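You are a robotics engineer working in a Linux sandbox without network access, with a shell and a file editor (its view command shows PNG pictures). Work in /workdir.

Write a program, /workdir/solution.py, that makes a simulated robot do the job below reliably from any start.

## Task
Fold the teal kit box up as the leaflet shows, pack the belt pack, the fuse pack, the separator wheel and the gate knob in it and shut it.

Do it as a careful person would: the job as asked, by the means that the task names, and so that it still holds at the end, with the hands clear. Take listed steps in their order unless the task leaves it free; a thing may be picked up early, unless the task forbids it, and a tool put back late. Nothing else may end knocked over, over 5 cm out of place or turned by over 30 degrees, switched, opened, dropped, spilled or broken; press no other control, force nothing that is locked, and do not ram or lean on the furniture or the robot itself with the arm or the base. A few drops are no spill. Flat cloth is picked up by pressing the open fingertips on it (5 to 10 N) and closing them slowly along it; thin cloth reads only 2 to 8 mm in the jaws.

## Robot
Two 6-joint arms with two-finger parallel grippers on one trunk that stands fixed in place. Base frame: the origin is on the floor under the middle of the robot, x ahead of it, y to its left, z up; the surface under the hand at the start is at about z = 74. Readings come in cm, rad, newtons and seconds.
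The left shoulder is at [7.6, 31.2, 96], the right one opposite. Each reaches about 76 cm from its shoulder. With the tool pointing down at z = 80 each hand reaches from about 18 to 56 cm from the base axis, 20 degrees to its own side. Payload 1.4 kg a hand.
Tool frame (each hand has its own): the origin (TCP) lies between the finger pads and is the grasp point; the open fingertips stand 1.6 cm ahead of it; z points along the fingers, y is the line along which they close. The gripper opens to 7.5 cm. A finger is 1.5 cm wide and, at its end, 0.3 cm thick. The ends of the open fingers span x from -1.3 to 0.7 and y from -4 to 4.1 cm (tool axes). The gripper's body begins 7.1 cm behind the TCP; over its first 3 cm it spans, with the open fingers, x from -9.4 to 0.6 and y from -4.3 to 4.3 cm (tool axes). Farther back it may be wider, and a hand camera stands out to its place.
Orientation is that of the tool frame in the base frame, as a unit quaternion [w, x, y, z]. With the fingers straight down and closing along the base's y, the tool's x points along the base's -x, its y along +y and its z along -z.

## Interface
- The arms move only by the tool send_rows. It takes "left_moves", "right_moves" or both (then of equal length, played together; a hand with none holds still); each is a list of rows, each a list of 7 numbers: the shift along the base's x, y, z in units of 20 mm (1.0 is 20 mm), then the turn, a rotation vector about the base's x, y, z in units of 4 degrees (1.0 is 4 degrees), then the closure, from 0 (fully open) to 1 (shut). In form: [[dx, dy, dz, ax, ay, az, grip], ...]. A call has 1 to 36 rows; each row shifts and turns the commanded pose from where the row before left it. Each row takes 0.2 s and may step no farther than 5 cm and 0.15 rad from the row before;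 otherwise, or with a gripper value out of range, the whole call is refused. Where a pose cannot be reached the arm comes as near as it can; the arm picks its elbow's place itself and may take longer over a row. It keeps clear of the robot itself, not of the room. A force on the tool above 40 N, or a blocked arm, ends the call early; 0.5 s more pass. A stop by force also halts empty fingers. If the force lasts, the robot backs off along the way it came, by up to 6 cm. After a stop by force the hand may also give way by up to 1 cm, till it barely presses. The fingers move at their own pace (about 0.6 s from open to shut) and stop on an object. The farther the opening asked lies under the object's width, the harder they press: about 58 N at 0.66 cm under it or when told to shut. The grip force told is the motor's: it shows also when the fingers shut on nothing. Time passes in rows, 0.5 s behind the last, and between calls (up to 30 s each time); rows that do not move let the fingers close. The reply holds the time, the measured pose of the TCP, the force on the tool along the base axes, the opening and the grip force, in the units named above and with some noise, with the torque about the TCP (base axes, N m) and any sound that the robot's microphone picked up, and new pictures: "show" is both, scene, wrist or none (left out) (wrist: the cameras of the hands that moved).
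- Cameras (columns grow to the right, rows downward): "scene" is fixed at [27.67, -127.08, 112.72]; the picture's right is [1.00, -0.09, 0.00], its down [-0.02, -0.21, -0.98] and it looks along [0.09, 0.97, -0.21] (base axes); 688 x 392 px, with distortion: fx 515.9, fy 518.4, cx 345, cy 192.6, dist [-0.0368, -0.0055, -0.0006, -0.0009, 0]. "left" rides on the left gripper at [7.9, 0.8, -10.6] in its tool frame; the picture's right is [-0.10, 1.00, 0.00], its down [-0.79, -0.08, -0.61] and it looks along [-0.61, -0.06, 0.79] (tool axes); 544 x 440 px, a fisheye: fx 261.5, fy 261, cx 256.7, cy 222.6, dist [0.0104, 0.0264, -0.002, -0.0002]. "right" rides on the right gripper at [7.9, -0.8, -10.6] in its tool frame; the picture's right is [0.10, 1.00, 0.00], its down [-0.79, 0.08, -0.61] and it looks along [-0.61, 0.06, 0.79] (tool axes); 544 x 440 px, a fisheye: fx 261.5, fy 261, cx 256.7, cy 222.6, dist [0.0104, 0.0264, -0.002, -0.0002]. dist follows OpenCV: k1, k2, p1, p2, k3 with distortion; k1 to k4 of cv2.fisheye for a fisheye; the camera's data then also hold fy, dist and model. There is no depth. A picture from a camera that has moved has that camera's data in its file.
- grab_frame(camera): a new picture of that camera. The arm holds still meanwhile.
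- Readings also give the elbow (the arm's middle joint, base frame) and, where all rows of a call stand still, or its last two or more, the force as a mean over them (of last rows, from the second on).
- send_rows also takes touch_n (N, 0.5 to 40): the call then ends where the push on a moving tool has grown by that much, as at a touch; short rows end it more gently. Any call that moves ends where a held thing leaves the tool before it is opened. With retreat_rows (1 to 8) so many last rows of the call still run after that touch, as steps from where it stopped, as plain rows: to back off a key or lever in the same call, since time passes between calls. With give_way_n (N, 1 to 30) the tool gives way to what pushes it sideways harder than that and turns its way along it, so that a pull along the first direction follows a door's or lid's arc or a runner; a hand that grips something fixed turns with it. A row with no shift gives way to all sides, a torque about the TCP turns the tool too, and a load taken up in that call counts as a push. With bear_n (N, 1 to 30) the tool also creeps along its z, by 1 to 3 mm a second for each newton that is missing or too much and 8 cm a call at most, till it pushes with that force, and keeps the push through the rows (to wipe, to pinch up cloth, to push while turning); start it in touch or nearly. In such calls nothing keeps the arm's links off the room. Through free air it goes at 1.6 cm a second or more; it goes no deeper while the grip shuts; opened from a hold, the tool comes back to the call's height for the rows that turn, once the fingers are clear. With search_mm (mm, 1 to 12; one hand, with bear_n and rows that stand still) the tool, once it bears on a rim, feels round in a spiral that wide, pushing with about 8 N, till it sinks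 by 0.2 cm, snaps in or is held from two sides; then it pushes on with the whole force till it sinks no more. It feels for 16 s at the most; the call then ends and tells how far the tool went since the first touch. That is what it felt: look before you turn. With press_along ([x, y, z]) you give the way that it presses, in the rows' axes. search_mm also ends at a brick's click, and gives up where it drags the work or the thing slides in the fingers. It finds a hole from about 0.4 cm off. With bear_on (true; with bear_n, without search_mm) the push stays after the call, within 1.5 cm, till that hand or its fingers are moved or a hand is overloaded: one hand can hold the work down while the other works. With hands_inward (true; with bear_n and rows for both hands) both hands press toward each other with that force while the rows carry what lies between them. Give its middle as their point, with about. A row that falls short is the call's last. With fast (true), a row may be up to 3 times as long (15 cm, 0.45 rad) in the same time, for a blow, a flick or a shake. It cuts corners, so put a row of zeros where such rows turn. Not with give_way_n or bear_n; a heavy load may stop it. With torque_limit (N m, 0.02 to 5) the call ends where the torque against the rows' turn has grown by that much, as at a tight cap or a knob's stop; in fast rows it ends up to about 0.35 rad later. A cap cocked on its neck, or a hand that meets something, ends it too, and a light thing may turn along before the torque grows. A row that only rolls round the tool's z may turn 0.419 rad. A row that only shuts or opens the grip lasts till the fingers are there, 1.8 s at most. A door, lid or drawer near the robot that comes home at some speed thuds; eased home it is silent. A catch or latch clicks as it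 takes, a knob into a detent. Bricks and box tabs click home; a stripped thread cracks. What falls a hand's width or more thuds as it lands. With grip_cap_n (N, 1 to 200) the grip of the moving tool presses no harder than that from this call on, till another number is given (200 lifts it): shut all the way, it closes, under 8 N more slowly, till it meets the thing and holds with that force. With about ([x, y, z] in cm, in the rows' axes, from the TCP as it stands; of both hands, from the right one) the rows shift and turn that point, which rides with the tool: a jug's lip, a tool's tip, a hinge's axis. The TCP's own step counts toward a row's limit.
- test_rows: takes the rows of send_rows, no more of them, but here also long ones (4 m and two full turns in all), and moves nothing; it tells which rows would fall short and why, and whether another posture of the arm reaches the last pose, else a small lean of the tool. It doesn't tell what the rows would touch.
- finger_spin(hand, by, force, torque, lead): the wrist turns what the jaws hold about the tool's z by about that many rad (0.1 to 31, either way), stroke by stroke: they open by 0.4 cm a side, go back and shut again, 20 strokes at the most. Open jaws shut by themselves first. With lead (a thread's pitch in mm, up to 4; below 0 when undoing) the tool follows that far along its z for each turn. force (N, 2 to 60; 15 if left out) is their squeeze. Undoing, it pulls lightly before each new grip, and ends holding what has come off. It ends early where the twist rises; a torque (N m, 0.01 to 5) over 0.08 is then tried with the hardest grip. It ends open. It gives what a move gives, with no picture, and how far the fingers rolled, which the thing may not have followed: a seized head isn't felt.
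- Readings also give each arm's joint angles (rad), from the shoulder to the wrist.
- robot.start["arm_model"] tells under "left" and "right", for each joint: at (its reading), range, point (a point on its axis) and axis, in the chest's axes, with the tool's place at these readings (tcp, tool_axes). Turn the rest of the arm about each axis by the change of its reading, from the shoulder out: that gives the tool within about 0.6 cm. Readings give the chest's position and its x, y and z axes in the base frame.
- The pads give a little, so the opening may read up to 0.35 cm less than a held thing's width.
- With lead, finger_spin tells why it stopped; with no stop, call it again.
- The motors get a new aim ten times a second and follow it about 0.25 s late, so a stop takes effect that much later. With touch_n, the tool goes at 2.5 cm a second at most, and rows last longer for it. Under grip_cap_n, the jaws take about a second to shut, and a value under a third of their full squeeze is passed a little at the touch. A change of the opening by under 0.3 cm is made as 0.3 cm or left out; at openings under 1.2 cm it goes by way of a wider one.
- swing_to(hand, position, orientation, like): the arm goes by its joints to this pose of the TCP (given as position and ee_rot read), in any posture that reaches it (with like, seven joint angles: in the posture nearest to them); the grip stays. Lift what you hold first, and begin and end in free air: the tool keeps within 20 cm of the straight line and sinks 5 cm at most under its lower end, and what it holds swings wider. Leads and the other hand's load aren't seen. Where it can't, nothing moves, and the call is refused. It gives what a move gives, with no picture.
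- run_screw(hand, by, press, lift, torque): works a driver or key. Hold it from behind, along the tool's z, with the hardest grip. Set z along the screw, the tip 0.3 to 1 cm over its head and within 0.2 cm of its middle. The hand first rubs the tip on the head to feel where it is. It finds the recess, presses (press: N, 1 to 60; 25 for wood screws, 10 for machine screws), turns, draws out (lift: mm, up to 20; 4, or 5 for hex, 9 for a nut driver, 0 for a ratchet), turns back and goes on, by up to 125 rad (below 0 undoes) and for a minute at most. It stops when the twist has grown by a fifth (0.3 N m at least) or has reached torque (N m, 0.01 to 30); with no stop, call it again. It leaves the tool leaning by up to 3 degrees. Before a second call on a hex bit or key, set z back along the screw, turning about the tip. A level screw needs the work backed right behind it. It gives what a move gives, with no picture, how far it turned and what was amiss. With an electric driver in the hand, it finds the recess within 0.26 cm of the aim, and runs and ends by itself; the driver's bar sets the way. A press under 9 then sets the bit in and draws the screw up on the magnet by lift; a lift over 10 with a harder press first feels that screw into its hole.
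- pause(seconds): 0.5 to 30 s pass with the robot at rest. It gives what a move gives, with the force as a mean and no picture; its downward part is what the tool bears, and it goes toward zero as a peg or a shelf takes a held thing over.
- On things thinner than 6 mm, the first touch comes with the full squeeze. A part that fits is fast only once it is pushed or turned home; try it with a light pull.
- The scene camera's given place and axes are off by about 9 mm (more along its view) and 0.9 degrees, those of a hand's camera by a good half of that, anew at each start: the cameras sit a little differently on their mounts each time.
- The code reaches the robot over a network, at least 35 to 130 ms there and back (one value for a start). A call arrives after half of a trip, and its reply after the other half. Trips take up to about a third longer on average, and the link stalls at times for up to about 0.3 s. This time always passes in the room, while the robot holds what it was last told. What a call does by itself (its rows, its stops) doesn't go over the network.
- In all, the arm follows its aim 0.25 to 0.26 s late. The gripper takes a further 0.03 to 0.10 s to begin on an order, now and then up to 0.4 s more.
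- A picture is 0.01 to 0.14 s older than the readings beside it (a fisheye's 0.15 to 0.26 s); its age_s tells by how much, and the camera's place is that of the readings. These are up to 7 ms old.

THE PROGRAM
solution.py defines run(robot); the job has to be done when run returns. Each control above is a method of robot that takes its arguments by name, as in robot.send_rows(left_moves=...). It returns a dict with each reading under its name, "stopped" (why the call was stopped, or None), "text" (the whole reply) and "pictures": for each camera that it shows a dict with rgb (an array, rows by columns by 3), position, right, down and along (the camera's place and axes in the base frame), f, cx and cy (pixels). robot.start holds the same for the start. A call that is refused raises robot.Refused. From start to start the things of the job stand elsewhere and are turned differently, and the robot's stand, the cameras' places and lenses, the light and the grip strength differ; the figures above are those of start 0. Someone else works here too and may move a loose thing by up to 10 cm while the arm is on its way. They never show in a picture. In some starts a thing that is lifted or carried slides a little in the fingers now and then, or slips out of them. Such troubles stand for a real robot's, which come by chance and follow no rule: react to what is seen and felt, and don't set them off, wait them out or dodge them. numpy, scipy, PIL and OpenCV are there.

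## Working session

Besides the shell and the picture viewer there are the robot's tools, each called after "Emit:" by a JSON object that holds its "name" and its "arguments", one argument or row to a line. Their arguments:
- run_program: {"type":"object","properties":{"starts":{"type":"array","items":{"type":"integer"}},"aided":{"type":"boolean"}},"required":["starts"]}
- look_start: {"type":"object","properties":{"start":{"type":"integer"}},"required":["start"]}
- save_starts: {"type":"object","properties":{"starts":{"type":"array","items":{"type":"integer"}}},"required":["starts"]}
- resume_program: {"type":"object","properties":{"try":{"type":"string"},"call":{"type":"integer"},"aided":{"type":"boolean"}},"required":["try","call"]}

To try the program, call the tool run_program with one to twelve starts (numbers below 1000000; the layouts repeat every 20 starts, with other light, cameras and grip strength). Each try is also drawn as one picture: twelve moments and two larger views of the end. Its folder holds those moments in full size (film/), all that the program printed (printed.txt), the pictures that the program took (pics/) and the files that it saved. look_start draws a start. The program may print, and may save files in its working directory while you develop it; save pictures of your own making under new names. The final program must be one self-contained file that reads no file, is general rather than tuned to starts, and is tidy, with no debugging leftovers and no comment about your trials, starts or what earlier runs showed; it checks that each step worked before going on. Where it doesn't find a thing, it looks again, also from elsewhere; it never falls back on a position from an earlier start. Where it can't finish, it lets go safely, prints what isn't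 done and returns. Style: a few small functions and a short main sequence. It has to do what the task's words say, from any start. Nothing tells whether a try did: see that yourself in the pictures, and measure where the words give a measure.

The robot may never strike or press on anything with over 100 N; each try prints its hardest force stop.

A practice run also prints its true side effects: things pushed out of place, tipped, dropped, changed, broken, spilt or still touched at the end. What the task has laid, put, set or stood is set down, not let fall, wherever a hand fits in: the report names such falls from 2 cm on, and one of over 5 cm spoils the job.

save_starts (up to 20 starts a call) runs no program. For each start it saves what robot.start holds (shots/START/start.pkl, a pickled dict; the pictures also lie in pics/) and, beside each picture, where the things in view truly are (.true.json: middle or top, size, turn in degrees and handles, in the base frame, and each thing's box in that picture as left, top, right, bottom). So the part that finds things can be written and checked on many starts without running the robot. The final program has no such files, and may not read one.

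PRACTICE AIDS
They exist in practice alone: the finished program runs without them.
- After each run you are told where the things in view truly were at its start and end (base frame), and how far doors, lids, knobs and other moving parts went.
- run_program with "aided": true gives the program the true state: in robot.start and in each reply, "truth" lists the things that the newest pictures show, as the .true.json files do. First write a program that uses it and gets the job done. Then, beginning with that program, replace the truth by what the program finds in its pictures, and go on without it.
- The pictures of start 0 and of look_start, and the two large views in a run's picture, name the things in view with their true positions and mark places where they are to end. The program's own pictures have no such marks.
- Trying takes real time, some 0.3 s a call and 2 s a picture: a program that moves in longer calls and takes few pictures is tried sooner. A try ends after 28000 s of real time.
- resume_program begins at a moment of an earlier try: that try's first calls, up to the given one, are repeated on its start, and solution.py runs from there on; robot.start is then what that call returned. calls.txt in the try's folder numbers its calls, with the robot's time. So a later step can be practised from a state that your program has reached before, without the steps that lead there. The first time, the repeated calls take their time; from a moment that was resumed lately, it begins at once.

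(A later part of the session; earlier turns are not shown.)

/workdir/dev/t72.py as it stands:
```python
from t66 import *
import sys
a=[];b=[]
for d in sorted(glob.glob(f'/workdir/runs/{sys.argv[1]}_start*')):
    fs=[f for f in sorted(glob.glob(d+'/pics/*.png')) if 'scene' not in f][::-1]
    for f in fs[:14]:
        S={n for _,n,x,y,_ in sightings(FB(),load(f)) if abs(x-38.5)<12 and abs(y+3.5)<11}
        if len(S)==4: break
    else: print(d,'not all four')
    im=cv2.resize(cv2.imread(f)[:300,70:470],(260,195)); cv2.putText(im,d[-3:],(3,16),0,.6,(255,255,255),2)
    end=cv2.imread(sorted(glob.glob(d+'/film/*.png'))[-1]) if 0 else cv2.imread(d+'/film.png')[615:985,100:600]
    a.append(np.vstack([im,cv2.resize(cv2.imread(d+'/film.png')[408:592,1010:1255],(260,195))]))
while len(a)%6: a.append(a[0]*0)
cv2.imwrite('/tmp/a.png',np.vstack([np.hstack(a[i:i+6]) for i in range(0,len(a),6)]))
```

Emit:
{"name": "run_program", "arguments": {
  "starts": [160,161,162,163,164,165,166,167,169]
}}

```text
start 160: the program ran to its end; ended at 1387 s after 673 calls; force stops 0; side effects: none; picture: runs/099_start160/film.png
truly, at the start (base frame, cm): teal kit box middle [32.0, 1.9, 74.1], turned 17.0 degrees; belt pack middle [56.0, 30.4, 74.9], turned 25.0 degrees; teal kit box inside top [32.0, 2.1, 74.3], turned 17.0 degrees; fuse pack middle [35.5, 45.5, 74.8], turned 66.0 degrees; separator wheel middle [57.4, -37.0, 74.9], turned -140.0 degrees; gate knob middle [35.5, -34.7, 75.0], turned -30.0 degrees; teal kit box wall top middle [36.0, -11.5, 74.1], turned to -0.0 degrees (shut 90.0, open 0.0); teal kit box front wall middle [35.1, -8.6, 74.1], turned to -0.0 degrees (shut 90.0, open 0.0); teal kit box inner wall middle [36.9, -14.4,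 74.1], turned to -0.0 degrees (shut 90.0, open 0.0); teal kit box left front ear middle [23.2, -11.9, 74.1], turned to -0.0 degrees (shut 90.0, open 0.0); teal kit box left side middle [20.1, -1.6, 74.1], turned to 0.0 degrees (shut 90.0, open 0.0); teal kit box right front ear middle [47.0, -4.9, 74.1], turned to -0.0 degrees (shut 90.0, open 0.0); teal kit box back wall middle [28.9, 12.4, 74.1], turned to -0.0 degrees (shut 90.0, open 0.0); teal kit box lid middle [26.0, 22.4, 74.1], turned to 0.0 degrees (shut 90.0, open 0.0); teal kit box right lid wing middle [36.7, 25.9, 74.1], turned to 0.0 degrees (shut 90.0, open 0.0); teal kit box right back ear middle [40.9, 15.7, 74.1], turned to 0.0 degrees (shut 90.0, open 0.0)
truly, at the end (base frame, cm): teal kit box middle [38.3, -3.8, 74.1], turned 2.0 degrees; teal kit box wall top middle [38.5, -11.6, 79.7], turned to 87.3 degrees (shut 90.0, open 0.0); teal kit box front wall middle [38.5, -11.9, 76.9], turned to 89.5 degrees (shut 90.0, open 0.0); teal kit box inner wall middle [38.5, -11.2, 77.0], turned to 91.9 degrees (shut 90.0, open 0.0); teal kit box lid flap middle [38.5, -10.8, 77.2], turned to 87.1 degrees (shut 90.0, open 0.0); teal kit box back wall middle [38.0, 4.5, 76.9], turned to 87.7 degrees (shut 90.0, open 0.0); teal kit box lid middle [38.3, -3.1, 79.6], turned to 92.7 degrees (shut 90.0, open 0.0); teal kit box left back ear middle [31.3, 3.9, 76.9], turned to 89.6 degrees (shut 90.0, open 0.0); teal kit box left side middle [28.6, -4.0, 76.9], turned to 89.3 degrees (shut 90.0, open 0.0); teal kit box left lid wing middle [29.2, -3.6, 77.5], turned to 92.7 degrees (shut 90.0, open 0.0); teal kit box right side middle [47.9, -3.5, 76.9], turned to 90.9 degrees (shut 90.0, open 0.0); leaflet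 middle [72.2, -4.0, 87.3], turned -70.0 degrees
truly, parts that move: teal kit box wall top turns from 90 (shut) to 0 (open) degrees: -0 at the start, -0.4 to 97.4 on the way, 87.3 at the end; teal kit box front wall turns from 90 (shut) to 0 (open) degrees: -0 at the start, -0 to 90.5 on the way, 89.5 at the end; teal kit box inner wall turns from 90 (shut) to 0 (open) degrees: -0 at the start, -0 to 109.8 on the way, 91.9 at the end; teal kit box left front ear turns from 90 (shut) to 0 (open) degrees: -0 at the start, -27.9 to 172 on the way, 89.6 at the end; teal kit box left side turns from 90 (shut) to 0 (open) degrees: 0 at the start, 0 to 146.7 on the way, 89.3 at the end; teal kit box right front ear turns from 90 (shut) to 0 (open) degrees: -0 at the start, -53.4 to 172 on the way, 89.6 at the end; teal kit box back wall turns from 90 (shut) to 0 (open) degrees: -0 at the start, -0.1 to 90.5 on the way, 87.7 at the end; teal kit box lid turns from 90 (shut) to 0 (open) degrees: 0 at the start, -0.2 to 92.7 on the way, 92.7 at the end
The box is folded, packed and shut.

start 161: the program ran to its end; ended at 1387 s after 669 calls; force stops 0; side effects: none; picture: runs/099_start161/film.png
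truly, at the start (base frame, cm): teal kit box middle [36.7, 0.5, 74.1], turned 12.0 degrees; belt pack middle [51.7, 30.5, 74.9], turned 69.0 degrees; teal kit box inside top [36.7, 0.7, 74.3], turned 12.0 degrees; fuse pack middle [39.8, 43.1, 74.8], turned 15.0 degrees; separator wheel middle [57.7, -29.0, 74.9], turned 6.0 degrees; gate knob middle [45.0, -29.5, 75.0], turned -50.0 degrees; teal kit box left front ear middle [26.8, -12.6, 74.1], turned to -0.0 degrees (shut 90.0, open 0.0); teal kit box lid middle [32.4, 21.4, 74.1], turned to 0.0 degrees (shut 90.0, open 0.0); teal kit box back wall middle [34.5, 11.2, 74.1], turned to -0.0 degrees (shut 90.0, open 0.0); teal kit box front wall middle [38.9, -10.2, 74.1], turned to -0.0 degrees (shut 90.0, open 0.0); teal kit box wall top middle [39.6, -13.2, 74.1], turned to -0.0 degrees (shut 90.0, open 0.0); teal kit box inner wall middle [40.2, -16.2, 74.1], turned to -0.0 degrees (shut 90.0, open 0.0); teal kit box right lid wing middle [43.4, 24.0, 74.1], turned to 0.0 degrees (shut 90.0, open 0.0); teal kit box right back ear middle [46.7, 13.5, 74.1], turned to 0.0 degrees (shut 90.0, open 0.0); teal kit box left side middle [24.6, -2.0, 74.1], turned to 0.0 degrees (shut 90.0, open 0.0); teal kit box left lid wing middle [21.3, 19.4, 74.1], turned to 0.0 degrees (shut 90.0, open 0.0)
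truly, at the end (base frame, cm): teal kit box wall top middle [38.7, -10.4, 79.7], turned to 87.6 degrees (shut 90.0, open 0.0); teal kit box front wall middle [38.7, -10.7, 76.9], turned to 89.5 degrees (shut 90.0, open 0.0); teal kit box inner wall middle [38.6, -10.0, 77.0], turned to 91.6 degrees (shut 90.0, open 0.0); teal kit box back wall middle [38.2, 5.7, 76.9], turned to 87.7 degrees (shut 90.0, open 0.0); teal kit box left back ear middle [31.4, 5.1, 76.9], turned to 89.5 degrees (shut 90.0, open 0.0); teal kit box lid middle [38.4, -1.8, 79.6], turned to 92.6 degrees (shut 90.0, open 0.0); teal kit box left side middle [28.7, -2.8, 76.9], turned to 89.3 degrees (shut 90.0, open 0.0); teal kit box left lid wing middle [29.3, -2.4, 77.5], turned to 92.4 degrees (shut 90.0, open 0.0); teal kit box right side middle [48.0, -2.2, 76.9], turned to 91.1 degrees (shut 90.0, open 0.0); leaflet middle [67.5, 6.8, 87.3], turned -88.0 degrees
truly, parts that move: teal kit box left front ear turns from 90 (shut) to 0 (open) degrees: -0 at the start, -19.6 to 172 on the way, 89.6 at the end; teal kit box lid turns from 90 (shut) to 0 (open) degrees: 0 at the start, -0.2 to 92.6 on the way, 92.6 at the end; teal kit box back wall turns from 90 (shut) to 0 (open) degrees: -0 at the start, -0.1 to 90.5 on the way, 87.7 at the end; teal kit box front wall turns from 90 (shut) to 0 (open) degrees: -0 at the start, -0.1 to 90.5 on the way, 89.5 at the end; teal kit box wall top turns from 90 (shut) to 0 (open) degrees: -0 at the start, -0.3 to 97.4 on the way, 87.6 at the end; teal kit box inner wall turns from 90 (shut) to 0 (open) degrees: -0 at the start, -0 to 109.4 on the way, 91.6 at the end; teal kit box right lid wing turns from 90 (shut) to 0 (open) degrees: 0 at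 the start, 0 to 159.4 on the way, 94.2 at the end; teal kit box right back ear turns from 90 (shut) to 0 (open) degrees: 0 at the start, -66.3 to 172 on the way, 89.5 at the end
Again: the gate knob is not where it was.
The box is folded, packed and shut.

start 162: the program ran to its end; ended at 1385 s after 665 calls; force stops 0; side effects: none; picture: runs/099_start162/film.png
truly, at the start (base frame, cm): teal kit box middle [35.8, -1.5, 74.1], turned -3.0 degrees; belt pack middle [41.7, 39.2, 74.9], turned 58.0 degrees; teal kit box inside top [35.8, -1.3, 74.3], turned -3.0 degrees; fuse pack middle [33.6, 51.9, 74.8], turned 39.0 degrees; separator wheel middle [38.2, -34.1, 74.9], turned 90.0 degrees; gate knob middle [55.0, -11.4, 75.0], turned -49.0 degrees; teal kit box inner wall middle [34.8, -18.5, 74.1], turned to -0.0 degrees (shut 90.0, open 0.0); teal kit box wall top middle [35.0, -15.5, 74.1], turned to -0.0 degrees (shut 90.0, open 0.0); teal kit box lid flap middle [37.7, 29.7, 74.1], turned to 0.0 degrees (shut 90.0, open 0.0); teal kit box front wall middle [35.2, -12.4, 74.1], turned to -0.0 degrees (shut 90.0, open 0.0); teal kit box left front ear middle [22.8, -11.5, 74.1], turned to -0.0 degrees (shut 90.0, open 0.0); teal kit box right front ear middle [47.6, -13.0, 74.1], turned to -0.0 degrees (shut 90.0, open 0.0); teal kit box left lid wing middle [25.8, 20.8, 74.1], turned to 0.0 degrees (shut 90.0, open 0.0); teal kit box lid middle [37.1, 19.8, 74.1], turned to 0.0 degrees (shut 90.0, open 0.0)
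truly, at the end (base frame, cm): teal kit box wall top middle [39.6, -11.3, 79.7], turned to 86.5 degrees (shut 90.0, open 0.0); teal kit box front wall middle [39.6, -11.7, 76.9], turned to 89.5 degrees (shut 90.0, open 0.0); teal kit box inner wall middle [39.6, -11.0, 77.0], turned to 92.7 degrees (shut 90.0, open 0.0); teal kit box back wall middle [39.0, 4.8, 76.9], turned to 87.8 degrees (shut 90.0, open 0.0); teal kit box lid middle [39.3, -2.8, 79.5], turned to 93.5 degrees (shut 90.0, open 0.0); teal kit box left side middle [29.6, -3.9, 76.9], turned to 89.5 degrees (shut 90.0, open 0.0); teal kit box left back ear middle [32.3, 4.1, 76.9], turned to 89.6 degrees (shut 90.0, open 0.0); teal kit box left lid wing middle [30.2, -3.4, 77.3], turned to 92.9 degrees (shut 90.0, open 0.0); teal kit box right side middle [49.0, -3.1, 76.9], turned to 89.5 degrees (shut 90.0, open 0.0); leaflet middle [70.3, 2.6, 87.3], turned -87.0 degrees
truly, parts that move: teal kit box inner wall turns from 90 (shut) to 0 (open) degrees: -0 at the start, -0 to 110.5 on the way, 92.7 at the end; teal kit box wall top turns from 90 (shut) to 0 (open) degrees: -0 at the start, -0.3 to 97 on the way, 86.5 at the end; teal kit box lid flap turns from 90 (shut) to 0 (open) degrees: 0 at the start, -52.9 to 104 on the way, 86.3 at the end; teal kit box front wall turns from 90 (shut) to 0 (open) degrees: -0 at the start, -0.2 to 90.5 on the way, 89.5 at the end; teal kit box left front ear turns from 90 (shut) to 0 (open) degrees: -0 at the start, -28 to 172 on the way, 89.6 at the end; teal kit box right front ear turns from 90 (shut) to 0 (open) degrees: -0 at the start, -58.5 to 168.4 on the way, 89.6 at the end; teal kit box left lid wing turns from 90 (shut) to 0 (open) degrees: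 0 at the start, 0 to 157.3 on the way, 92.9 at the end; teal kit box lid turns from 90 (shut) to 0 (open) degrees: 0 at the start, -0.2 to 93.5 on the way, 93.5 at the end
The box is folded, packed and shut.

start 163: the program ran to its end; ended at 1363 s after 666 calls; force stops 0; side effects: none; picture: runs/099_start163/film.png
truly, at the start (base frame, cm): teal kit box middle [35.6, -0.3, 74.1], turned 27.0 degrees; belt pack middle [46.9, 33.4, 74.9], turned -13.0 degrees; teal kit box inside top [35.6, -0.2, 74.3], turned 27.0 degrees; fuse pack middle [35.1, 34.2, 74.8], turned 138.0 degrees; separator wheel middle [45.6, -25.7, 74.9], turned 168.0 degrees; gate knob middle [46.0, -36.8, 75.0], turned -47.0 degrees; teal kit box back wall middle [30.7, 9.4, 74.1], turned to -0.0 degrees (shut 90.0, open 0.0); teal kit box lid middle [26.0, 18.7, 74.1], turned to -0.0 degrees (shut 90.0, open 0.0); teal kit box right back ear middle [41.8, 14.9, 74.1], turned to 0.0 degrees (shut 90.0, open 0.0); teal kit box right lid wing middle [35.9, 24.1, 74.1], turned to 0.0 degrees (shut 90.0, open 0.0); teal kit box left side middle [24.6, -5.9, 74.1], turned to 0.0 degrees (shut 90.0, open 0.0); teal kit box left back ear middle [19.7, 3.7, 74.1], turned to 0.0 degrees (shut 90.0, open 0.0); teal kit box left front ear middle [29.5, -15.5, 74.1], turned to -0.0 degrees (shut 90.0, open 0.0); teal kit box left lid wing middle [15.7, 13.9, 74.1], turned to 0.0 degrees (shut 90.0, open 0.0); teal kit box right side middle [46.7, 5.3, 74.1], turned to 0.0 degrees (shut 90.0, open 0.0); teal kit box lid flap middle [21.5, 27.6, 74.1], turned to 0.0 degrees (shut 90.0, open 0.0)
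truly, at the end (base frame, cm): teal kit box wall top middle [39.9, -11.9, 79.7], turned to 85.8 degrees (shut 90.0, open 0.0); teal kit box front wall middle [39.9, -12.3, 76.9], turned to 89.5 degrees (shut 90.0, open 0.0); teal kit box inner wall middle [39.9, -11.6, 77.0], turned to 93.5 degrees (shut 90.0, open 0.0); teal kit box lid flap middle [39.9, -11.1, 77.3], turned to 87.5 degrees (shut 90.0, open 0.0); teal kit box back wall middle [39.5, 4.2, 76.9], turned to 87.7 degrees (shut 90.0, open 0.0); teal kit box lid middle [39.7, -3.4, 79.6], turned to 92.3 degrees (shut 90.0, open 0.0); teal kit box left back ear middle [32.8, 3.6, 76.9], turned to 89.6 degrees (shut 90.0, open 0.0); teal kit box left lid wing middle [30.6, -4.0, 77.5], turned to 93.4 degrees (shut 90.0, open 0.0); teal kit box left side middle [30.0, -4.3, 76.9], turned to 89.3 degrees (shut 90.0, open 0.0); teal kit box right side middle [49.4, -3.8, 76.9], turned to 89.3 degrees (shut 90.0, open 0.0); leaflet middle [67.8, 10.2, 87.3], turned -92.0 degrees
truly, parts that move: teal kit box back wall turns from 90 (shut) to 0 (open) degrees: -0 at the start, -0.1 to 90.5 on the way, 87.7 at the end; teal kit box lid turns from 90 (shut) to 0 (open) degrees: -0 at the start, -0.2 to 92.3 on the way, 92.3 at the end; teal kit box right back ear turns from 90 (shut) to 0 (open) degrees: 0 at the start, -27.9 to 172 on the way, 89.6 at the end; teal kit box right lid wing turns from 90 (shut) to 0 (open) degrees: 0 at the start, 0 to 159.3 on the way, 94 at the end; teal kit box left side turns from 90 (shut) to 0 (open) degrees: 0 at the start, 0 to 146.2 on the way, 89.3 at the end; teal kit box left back ear turns from 90 (shut) to 0 (open) degrees: 0 at the start, -27.6 to 171.6 on the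 way, 89.6 at the end; teal kit box left front ear turns from 90 (shut) to 0 (open) degrees: -0 at the start, -27.6 to 172 on the way, 89.6 at the end; teal kit box left lid wing turns from 90 (shut) to 0 (open) degrees: 0 at the start, 0 to 158.2 on the way, 93.4 at the end
The box is folded, packed and shut.

start 164: the program ran to its end; ended at 1368 s after 674 calls; force stops 0; side effects: none; picture: runs/099_start164/film.png
truly, at the start (base frame, cm): teal kit box middle [33.3, -13.9, 74.1], turned -15.0 degrees; belt pack middle [60.4, 22.3, 74.9], turned 111.0 degrees; teal kit box inside top [33.3, -13.8, 74.3], turned -15.0 degrees; fuse pack middle [32.4, 26.3, 74.8], turned -98.0 degrees; separator wheel middle [61.7, -35.4, 74.9], turned 74.0 degrees; gate knob middle [22.6, -47.1, 75.0], turned 166.0 degrees; teal kit box right front ear middle [42.6, -27.5, 74.1], turned to -0.0 degrees (shut 90.0, open 0.0); teal kit box inner wall middle [29.0, -30.4, 74.1], turned to -0.0 degrees (shut 90.0, open 0.0); teal kit box wall top middle [29.8, -27.5, 74.1], turned to -0.0 degrees (shut 90.0, open 0.0); teal kit box front wall middle [30.5, -24.5, 74.1], turned to -0.0 degrees (shut 90.0, open 0.0); teal kit box left lid wing middle [27.7, 9.9, 74.1], turned to 0.0 degrees (shut 90.0, open 0.0); teal kit box left back ear middle [24.0, -0.4, 74.1], turned to 0.0 degrees (shut 90.0, open 0.0); teal kit box right side middle [45.3, -17.0, 74.1], turned to 0.0 degrees (shut 90.0, open 0.0); teal kit box lid middle [38.6, 6.7, 74.1], turned to 0.0 degrees (shut 90.0, open 0.0); teal kit box back wall middle [36.0, -3.4, 74.1], turned to -0.0 degrees (shut 90.0, open 0.0); teal kit box left front ear middle [18.6, -21.2, 74.1], turned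 to -0.0 degrees (shut 90.0, open 0.0)
truly, at the end (base frame, cm): teal kit box wall top middle [38.7, -11.9, 79.7], turned to 86.1 degrees (shut 90.0, open 0.0); teal kit box front wall middle [38.7, -12.2, 76.9], turned to 89.5 degrees (shut 90.0, open 0.0); teal kit box inner wall middle [38.6, -11.5, 77.0], turned to 93.1 degrees (shut 90.0, open 0.0); teal kit box lid flap middle [38.6, -11.0, 77.3], turned to 87.4 degrees (shut 90.0, open 0.0); teal kit box back wall middle [38.3, 4.2, 76.9], turned to 87.7 degrees (shut 90.0, open 0.0); teal kit box lid middle [38.4, -3.3, 79.6], turned to 92.4 degrees (shut 90.0, open 0.0); teal kit box left back ear middle [31.5, 3.7, 76.9], turned to 89.6 degrees (shut 90.0, open 0.0); teal kit box left side middle [28.8, -4.3, 76.9], turned to 89.3 degrees (shut 90.0, open 0.0); teal kit box left lid wing middle [29.4, -3.9, 77.5], turned to 92.7 degrees (shut 90.0, open 0.0); teal kit box right side middle [48.1, -3.8, 76.9], turned to 90.0 degrees (shut 90.0, open 0.0); leaflet middle [65.1, -6.3, 87.3], turned -85.0 degrees
truly, parts that move: teal kit box right front ear turns from 90 (shut) to 0 (open) degrees: -0 at the start, -56.4 to 170.1 on the way, 89.6 at the end; teal kit box inner wall turns from 90 (shut) to 0 (open) degrees: -0 at the start, -0 to 109.7 on the way, 93.1 at the end; teal kit box wall top turns from 90 (shut) to 0 (open) degrees: -0 at the start, -0.4 to 97.2 on the way, 86.1 at the end; teal kit box front wall turns from 90 (shut) to 0 (open) degrees: -0 at the start, -0.1 to 90.5 on the way, 89.5 at the end; teal kit box left lid wing turns from 90 (shut) to 0 (open) degrees: 0 at the start, 0 to 157.2 on the way, 92.7 at the end; teal kit box left back ear turns from 90 (shut) to 0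 (open) degrees: 0 at the start, -29.5 to 171.9 on the way, 89.6 at the end; teal kit box right side turns from 90 (shut) to 0 (open) degrees: 0 at the start, 0 to 154.3 on the way, 90 at the end; teal kit box lid turns from 90 (shut) to 0 (open) degrees: 0 at the start, -0.2 to 92.4 on the way, 92.4 at the end
Again: there is nothing under the fingers.
Again: the gate knob is not where it was.
The box is folded, packed and shut.

start 165: the program ran to its end; ended at 1391 s after 664 calls; force stops 0; side effects: none; picture: runs/099_start165/film.png
truly, at the start (base frame, cm): teal kit box middle [46.4, -11.5, 74.1], turned 38.0 degrees; belt pack middle [57.7, 38.9, 74.9], turned 67.0 degrees; teal kit box inside top [46.3, -11.4, 74.3], turned 38.0 degrees; fuse pack middle [62.5, 17.1, 74.8], turned 37.0 degrees; separator wheel middle [62.2, -45.1, 74.9], turned 90.0 degrees; gate knob middle [35.7, -42.0, 75.0], turned -61.0 degrees; teal kit box left side middle [36.6, -19.1, 74.1], turned to 0.0 degrees (shut 90.0, open 0.0); teal kit box left back ear middle [30.0, -10.6, 74.1], turned to 0.0 degrees (shut 90.0, open 0.0); teal kit box left front ear middle [43.2, -27.6, 74.1], turned to -0.0 degrees (shut 90.0, open 0.0); teal kit box back wall middle [39.7, -2.9, 74.1], turned to -0.0 degrees (shut 90.0, open 0.0); teal kit box front wall middle [53.1, -20.2, 74.1], turned to -0.0 degrees (shut 90.0, open 0.0); teal kit box wall top middle [55.0, -22.6, 74.1], turned to -0.0 degrees (shut 90.0, open 0.0); teal kit box left lid wing middle [24.2, -1.3, 74.1], turned to 0.0 degrees (shut 90.0, open 0.0); teal kit box inner wall middle [56.8, -25.0, 74.1], turned to -0.0 degrees (shut 90.0, open 0.0); teal kit box lid middle [33.4,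 5.4, 74.1], turned to -0.0 degrees (shut 90.0, open 0.0); teal kit box right side middle [56.3, -3.9, 74.1], turned to 0.0 degrees (shut 90.0, open 0.0)
truly, at the end (base frame, cm): teal kit box wall top middle [38.5, -11.6, 79.7], turned to 86.0 degrees (shut 90.0, open 0.0); teal kit box front wall middle [38.5, -12.0, 76.9], turned to 89.5 degrees (shut 90.0, open 0.0); teal kit box inner wall middle [38.5, -11.2, 77.0], turned to 93.2 degrees (shut 90.0, open 0.0); teal kit box lid flap middle [38.5, -10.8, 77.3], turned to 87.5 degrees (shut 90.0, open 0.0); teal kit box back wall middle [38.1, 4.5, 76.9], turned to 87.7 degrees (shut 90.0, open 0.0); teal kit box lid middle [38.3, -3.1, 79.6], turned to 92.3 degrees (shut 90.0, open 0.0); teal kit box left back ear middle [31.3, 3.9, 76.9], turned to 89.6 degrees (shut 90.0, open 0.0); teal kit box left side middle [28.6, -4.0, 76.9], turned to 89.3 degrees (shut 90.0, open 0.0); teal kit box left lid wing middle [29.2, -3.7, 77.5], turned to 92.8 degrees (shut 90.0, open 0.0); teal kit box right side middle [47.9, -3.5, 76.9], turned to 90.3 degrees (shut 90.0, open 0.0)
truly, parts that move: teal kit box left side turns from 90 (shut) to 0 (open) degrees: 0 at the start, 0 to 146.1 on the way, 89.3 at the end; teal kit box left back ear turns from 90 (shut) to 0 (open) degrees: 0 at the start, -27.3 to 172 on the way, 89.6 at the end; teal kit box left front ear turns from 90 (shut) to 0 (open) degrees: -0 at the start, -27.3 to 172 on the way, 89.6 at the end; teal kit box back wall turns from 90 (shut) to 0 (open) degrees: -0 at the start, -0.1 to 90.5 on the way, 87.7 at the end; teal kit box front wall turns from 90 (shut) to 0 (open) degrees: -0 at the start, -0.1 to 90.5 on the way, 89.5 at the end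; teal kit box wall top turns from 90 (shut) to 0 (open) degrees: -0 at the start, -0.3 to 96.7 on the way, 86 at the end; teal kit box left lid wing turns from 90 (shut) to 0 (open) degrees: 0 at the start, 0 to 157.3 on the way, 92.8 at the end; teal kit box inner wall turns from 90 (shut) to 0 (open) degrees: -0 at the start, -0 to 112 on the way, 93.2 at the end
The box is folded, packed and shut.

start 166: the program ran to its end; ended at 1359 s after 659 calls; force stops 0; side effects: none; picture: runs/099_start166/film.png
truly, at the start (base frame, cm): teal kit box middle [44.1, -11.1, 74.1], turned -16.0 degrees; belt pack middle [49.7, 37.3, 74.9], turned 18.0 degrees; teal kit box inside top [44.1, -10.9, 74.3], turned -16.0 degrees; fuse pack middle [29.3, 30.2, 74.8], turned 83.0 degrees; separator wheel middle [40.9, -40.5, 74.9], turned 130.0 degrees; gate knob middle [61.0, -35.8, 75.0], turned 84.0 degrees; teal kit box left front ear middle [29.2, -18.0, 74.1], turned to -0.0 degrees (shut 90.0, open 0.0); teal kit box left side middle [32.1, -7.6, 74.1], turned to 0.0 degrees (shut 90.0, open 0.0); teal kit box left back ear middle [35.1, 2.7, 74.1], turned to 0.0 degrees (shut 90.0, open 0.0); teal kit box front wall middle [41.1, -21.6, 74.1], turned to -0.0 degrees (shut 90.0, open 0.0); teal kit box wall top middle [40.2, -24.5, 74.1], turned to -0.0 degrees (shut 90.0, open 0.0); teal kit box left lid wing middle [39.2, 12.9, 74.1], turned to 0.0 degrees (shut 90.0, open 0.0); teal kit box inner wall middle [39.4, -27.5, 74.1], turned to -0.0 degrees (shut 90.0, open 0.0); teal kit box back wall middle [47.1, -0.6, 74.1], turned to -0.0 degrees (shut 90.0, open 0.0); teal kit box lid middle [50.0, 9.4, 74.1], turned to 0.0 degrees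 (shut 90.0, open 0.0); teal kit box right front ear middle [53.0, -24.8, 74.1], turned to -0.0 degrees (shut 90.0, open 0.0)
truly, at the end (base frame, cm): teal kit box wall top middle [37.7, -11.0, 79.7], turned to 86.8 degrees (shut 90.0, open 0.0); teal kit box front wall middle [37.7, -11.4, 76.9], turned to 89.5 degrees (shut 90.0, open 0.0); teal kit box inner wall middle [37.7, -10.6, 77.0], turned to 92.4 degrees (shut 90.0, open 0.0); teal kit box lid flap middle [37.7, -10.2, 77.3], turned to 87.4 degrees (shut 90.0, open 0.0); teal kit box back wall middle [37.1, 5.1, 76.9], turned to 87.7 degrees (shut 90.0, open 0.0); teal kit box lid middle [37.4, -2.5, 79.6], turned to 92.4 degrees (shut 90.0, open 0.0); teal kit box left back ear middle [30.3, 4.4, 76.9], turned to 89.5 degrees (shut 90.0, open 0.0); teal kit box left side middle [27.7, -3.6, 76.9], turned to 89.3 degrees (shut 90.0, open 0.0); teal kit box left lid wing middle [28.3, -3.2, 77.5], turned to 93.3 degrees (shut 90.0, open 0.0); teal kit box right side middle [47.0, -2.8, 76.9], turned to 91.2 degrees (shut 90.0, open 0.0); leaflet middle [75.6, -8.9, 87.3], turned -99.0 degrees
truly, parts that move: teal kit box left front ear turns from 90 (shut) to 0 (open) degrees: -0 at the start, -21.5 to 167.7 on the way, 89.6 at the end; teal kit box left side turns from 90 (shut) to 0 (open) degrees: 0 at the start, 0 to 144 on the way, 89.3 at the end; teal kit box left back ear turns from 90 (shut) to 0 (open) degrees: 0 at the start, -21.5 to 172 on the way, 89.5 at the end; teal kit box front wall turns from 90 (shut) to 0 (open) degrees: -0 at the start, -0.2 to 90.5 on the way, 89.5 at the end; teal kit box wall top turns from 90 (shut) to 0 (open) degrees: -0 at the start, -0.4 to 96.7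 on the way, 86.8 at the end; teal kit box left lid wing turns from 90 (shut) to 0 (open) degrees: 0 at the start, 0 to 158.6 on the way, 93.3 at the end; teal kit box inner wall turns from 90 (shut) to 0 (open) degrees: -0 at the start, -0 to 109.6 on the way, 92.4 at the end; teal kit box back wall turns from 90 (shut) to 0 (open) degrees: -0 at the start, -0.1 to 90.5 on the way, 87.7 at the end
The box is folded, packed and shut.

start 167: the program ran to its end; ended at 1339 s after 652 calls; force stops 0; side effects: none; picture: runs/099_start167/film.png
truly, at the start (base frame, cm): teal kit box middle [33.8, -2.8, 74.1], turned 13.0 degrees; belt pack middle [61.7, 39.8, 74.9], turned -46.0 degrees; teal kit box inside top [33.7, -2.6, 74.3], turned 13.0 degrees; fuse pack middle [41.7, 32.3, 74.8], turned -117.0 degrees; separator wheel middle [29.7, -37.4, 74.9], turned 55.0 degrees; gate knob middle [45.6, -39.8, 75.0], turned 88.0 degrees; teal kit box front wall middle [36.2, -13.4, 74.1], turned to -0.0 degrees (shut 90.0, open 0.0); teal kit box wall top middle [36.9, -16.4, 74.1], turned to -0.0 degrees (shut 90.0, open 0.0); teal kit box left front ear middle [24.1, -16.0, 74.1], turned to -0.0 degrees (shut 90.0, open 0.0); teal kit box inner wall middle [37.6, -19.4, 74.1], turned to -0.0 degrees (shut 90.0, open 0.0); teal kit box back wall middle [31.3, 7.9, 74.1], turned to -0.0 degrees (shut 90.0, open 0.0); teal kit box left side middle [21.7, -5.6, 74.1], turned to 0.0 degrees (shut 90.0, open 0.0); teal kit box left back ear middle [19.3, 4.9, 74.1], turned to 0.0 degrees (shut 90.0, open 0.0); teal kit box lid middle [29.0, 18.0, 74.1], turned to 0.0 degrees (shut 90.0, open 0.0); teal kit box left lid wing middle [17.9,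 15.8, 74.1], turned to 0.0 degrees (shut 90.0, open 0.0); teal kit box right front ear middle [48.3, -10.5, 74.1], turned to -0.0 degrees (shut 90.0, open 0.0)
truly, at the end (base frame, cm): teal kit box middle [38.1, -3.1, 74.1], turned 1.0 degrees; teal kit box wall top middle [38.3, -11.0, 79.7], turned to 86.5 degrees (shut 90.0, open 0.0); teal kit box front wall middle [38.3, -11.3, 76.9], turned to 89.5 degrees (shut 90.0, open 0.0); teal kit box inner wall middle [38.2, -10.6, 77.0], turned to 92.8 degrees (shut 90.0, open 0.0); teal kit box back wall middle [37.9, 5.1, 76.9], turned to 87.7 degrees (shut 90.0, open 0.0); teal kit box left back ear middle [31.1, 4.5, 76.9], turned to 89.6 degrees (shut 90.0, open 0.0); teal kit box lid middle [38.1, -2.4, 79.6], turned to 92.8 degrees (shut 90.0, open 0.0); teal kit box left side middle [28.4, -3.4, 76.9], turned to 89.4 degrees (shut 90.0, open 0.0); teal kit box left lid wing middle [29.0, -3.0, 77.4], turned to 92.5 degrees (shut 90.0, open 0.0); teal kit box right side middle [47.7, -2.9, 76.9], turned to 91.2 degrees (shut 90.0, open 0.0)
truly, parts that move: teal kit box front wall turns from 90 (shut) to 0 (open) degrees: -0 at the start, -0.2 to 90.5 on the way, 89.5 at the end; teal kit box wall top turns from 90 (shut) to 0 (open) degrees: -0 at the start, -0.3 to 97.2 on the way, 86.5 at the end; teal kit box left front ear turns from 90 (shut) to 0 (open) degrees: -0 at the start, -20.5 to 172 on the way, 89.6 at the end; teal kit box inner wall turns from 90 (shut) to 0 (open) degrees: -0 at the start, -0 to 110.8 on the way, 92.8 at the end; teal kit box back wall turns from 90 (shut) to 0 (open) degrees: -0 at the start, -0.1 to 90.5 on the way, 87.7 at the end; teal kit box left side turns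 from 90 (shut) to 0 (open) degrees: 0 at the start, 0 to 143.7 on the way, 89.4 at the end; teal kit box left back ear turns from 90 (shut) to 0 (open) degrees: 0 at the start, -20.5 to 171.8 on the way, 89.6 at the end; teal kit box lid turns from 90 (shut) to 0 (open) degrees: 0 at the start, -0.2 to 92.8 on the way, 92.8 at the end
The box is folded, packed and shut.

start 169: the program ran to its end; ended at 1538 s after 751 calls; force stops 0; side effects: none; picture: runs/099_start169/film.png
truly, at the start (base frame, cm): teal kit box middle [38.0, -16.5, 74.1], turned -13.0 degrees; belt pack middle [48.9, 34.6, 74.9], turned 18.0 degrees; teal kit box inside top [38.0, -16.3, 74.3], turned -13.0 degrees; fuse pack middle [53.9, 21.5, 74.8], turned -39.0 degrees; separator wheel middle [52.8, -37.4, 74.9], turned 161.0 degrees; gate knob middle [45.6, -39.3, 75.0], turned 97.0 degrees; teal kit box inner wall middle [34.2, -33.1, 74.1], turned to -0.0 degrees (shut 90.0, open 0.0); teal kit box wall top middle [34.9, -30.2, 74.1], turned to -0.0 degrees (shut 90.0, open 0.0); teal kit box front wall middle [35.5, -27.2, 74.1], turned to -0.0 degrees (shut 90.0, open 0.0); teal kit box lid flap middle [45.0, 14.0, 74.1], turned to 0.0 degrees (shut 90.0, open 0.0); teal kit box left front ear middle [23.5, -24.2, 74.1], turned to -0.0 degrees (shut 90.0, open 0.0); teal kit box left lid wing middle [31.8, 7.2, 74.1], turned to 0.0 degrees (shut 90.0, open 0.0); teal kit box right front ear middle [47.7, -29.8, 74.1], turned to -0.0 degrees (shut 90.0, open 0.0)
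truly, at the end (base frame, cm): teal kit box wall top middle [37.1, -12.1, 79.7], turned to 88.1 degrees (shut 90.0, open 0.0); teal kit box front wall middle [37.1, -12.4, 76.9], turned to 89.5 degrees (shut 90.0, open 0.0); teal kit box inner wall middle [37.1, -11.7, 77.0], turned to 91.2 degrees (shut 90.0, open 0.0); teal kit box back wall middle [36.8, 4.0, 76.9], turned to 87.8 degrees (shut 90.0, open 0.0); teal kit box lid middle [36.9, -3.5, 79.5], turned to 93.0 degrees (shut 90.0, open 0.0); teal kit box left back ear middle [30.1, 3.5, 76.9], turned to 89.6 degrees (shut 90.0, open 0.0); teal kit box left side middle [27.3, -4.4, 76.9], turned to 89.4 degrees (shut 90.0, open 0.0); teal kit box left lid wing middle [27.8, -4.0, 77.4], turned to 92.4 degrees (shut 90.0, open 0.0); teal kit box right side middle [46.5, -4.1, 76.9], turned to 91.2 degrees (shut 90.0, open 0.0); leaflet middle [70.9, -16.2, 87.3], turned -89.0 degrees
truly, parts that move: teal kit box inner wall turns from 90 (shut) to 0 (open) degrees: -0 at the start, -0 to 110.5 on the way, 91.2 at the end; teal kit box wall top turns from 90 (shut) to 0 (open) degrees: -0 at the start, -0.3 to 97.3 on the way, 88.1 at the end; teal kit box front wall turns from 90 (shut) to 0 (open) degrees: -0 at the start, -0.2 to 90.5 on the way, 89.5 at the end; teal kit box lid flap turns from 90 (shut) to 0 (open) degrees: 0 at the start, -53 to 99.4 on the way, 86.8 at the end; teal kit box left front ear turns from 90 (shut) to 0 (open) degrees: -0 at the start, -30.7 to 172 on the way, 89.6 at the end; teal kit box left lid wing turns from 90 (shut) to 0 (open) degrees: 0 at the start, 0 to 157.1 on the way, 92.4 at the end; teal kit box right front ear turns from 90 (shut) to 0 (open) degrees: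 -0 at the start, -72.7 to 172 on the way, 89.6 at the end; teal kit box right side turns from 90 (shut) to 0 (open) degrees: 0 at the start, 0 to 159.2 on the way, 91.2 at the end
Again: the finger slipped off the card's edge.
Again: the finger slipped off the card's edge.
Again: the finger slipped off the card's edge.
Again: the gate knob is not where it was.
The box is folded, packed and shut.
```

```bash
cd /workdir/dev; python t72.py 099; cmp ../solution.py ../runs/099_start169/solution.py && echo same_as_run; grep -h Again ../runs/09[69]_start*/printed.txt | sort | uniq -c; grep -l "slipped" ../runs/09[69]_start*/printed.txt; grep -l "not where it was" ../runs/09[69]_start*/printed.txt; grep -n "nothing under the fingers" -B3 ../solution.py
```

```text
same_as_run
      1 Again: a move was stopped.
      1 Again: the belt pack is not where it was.
      6 Again: the finger slipped off the card's edge.
      3 Again: the gate knob is not where it was.
      2 Again: there is nothing under the fingers.
../runs/096_start152/printed.txt
../runs/096_start153/printed.txt
../runs/099_start169/printed.txt
../runs/096_start155/printed.txt
../runs/099_start161/printed.txt
../runs/099_start164/printed.txt
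../runs/099_start169/printed.txt
653-            self.go(hand, shift(0, 0, -0.2) @ pose, push=-push * Z, speed=4)
654-            lacking = force - self.now[hand + "_force"][2]
655-            if self.tip(hand)[2] < height - 1.3:
656:                raise Amiss("there is nothing under the fingers")
```

View /tmp/a.png

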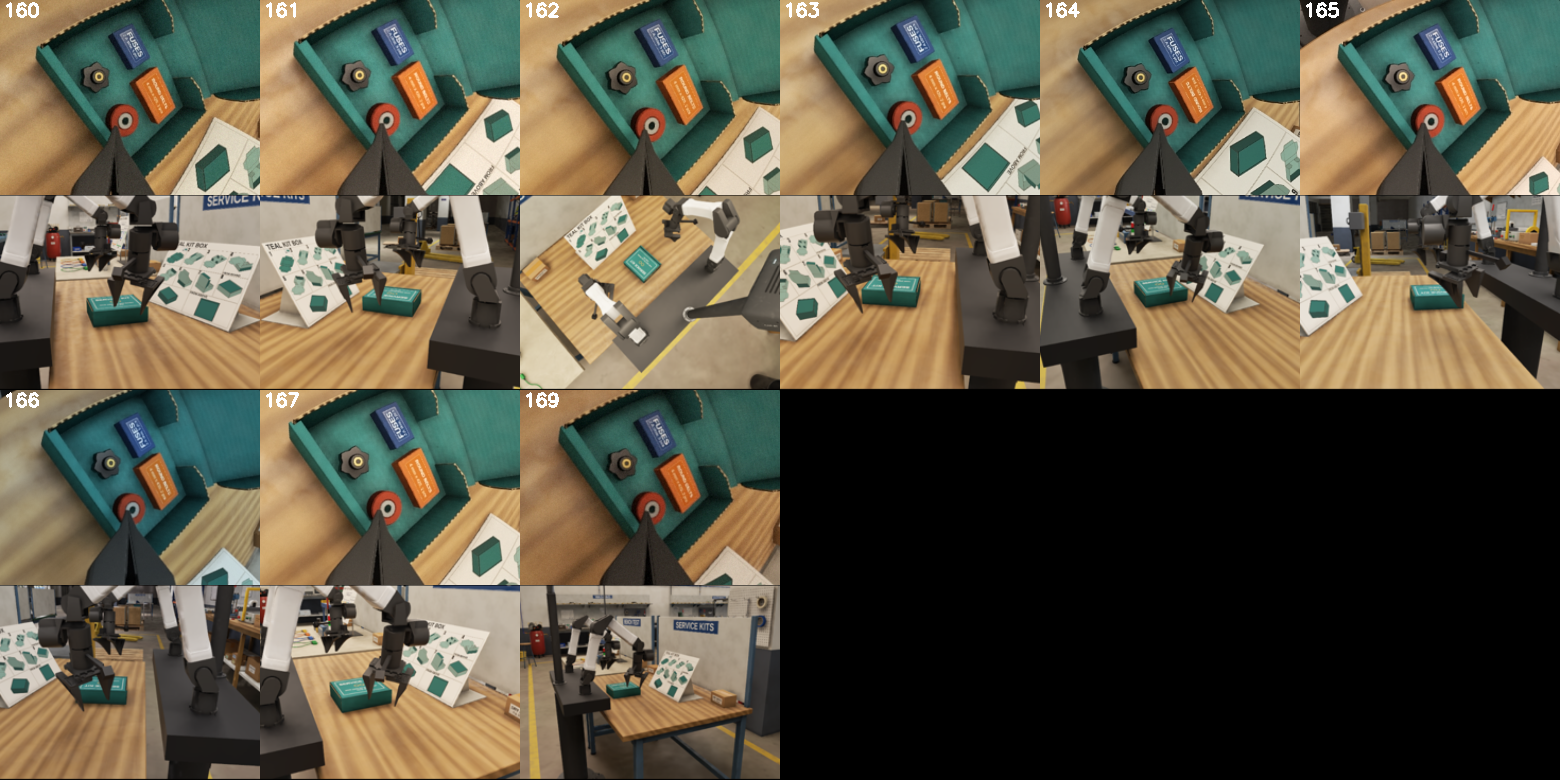

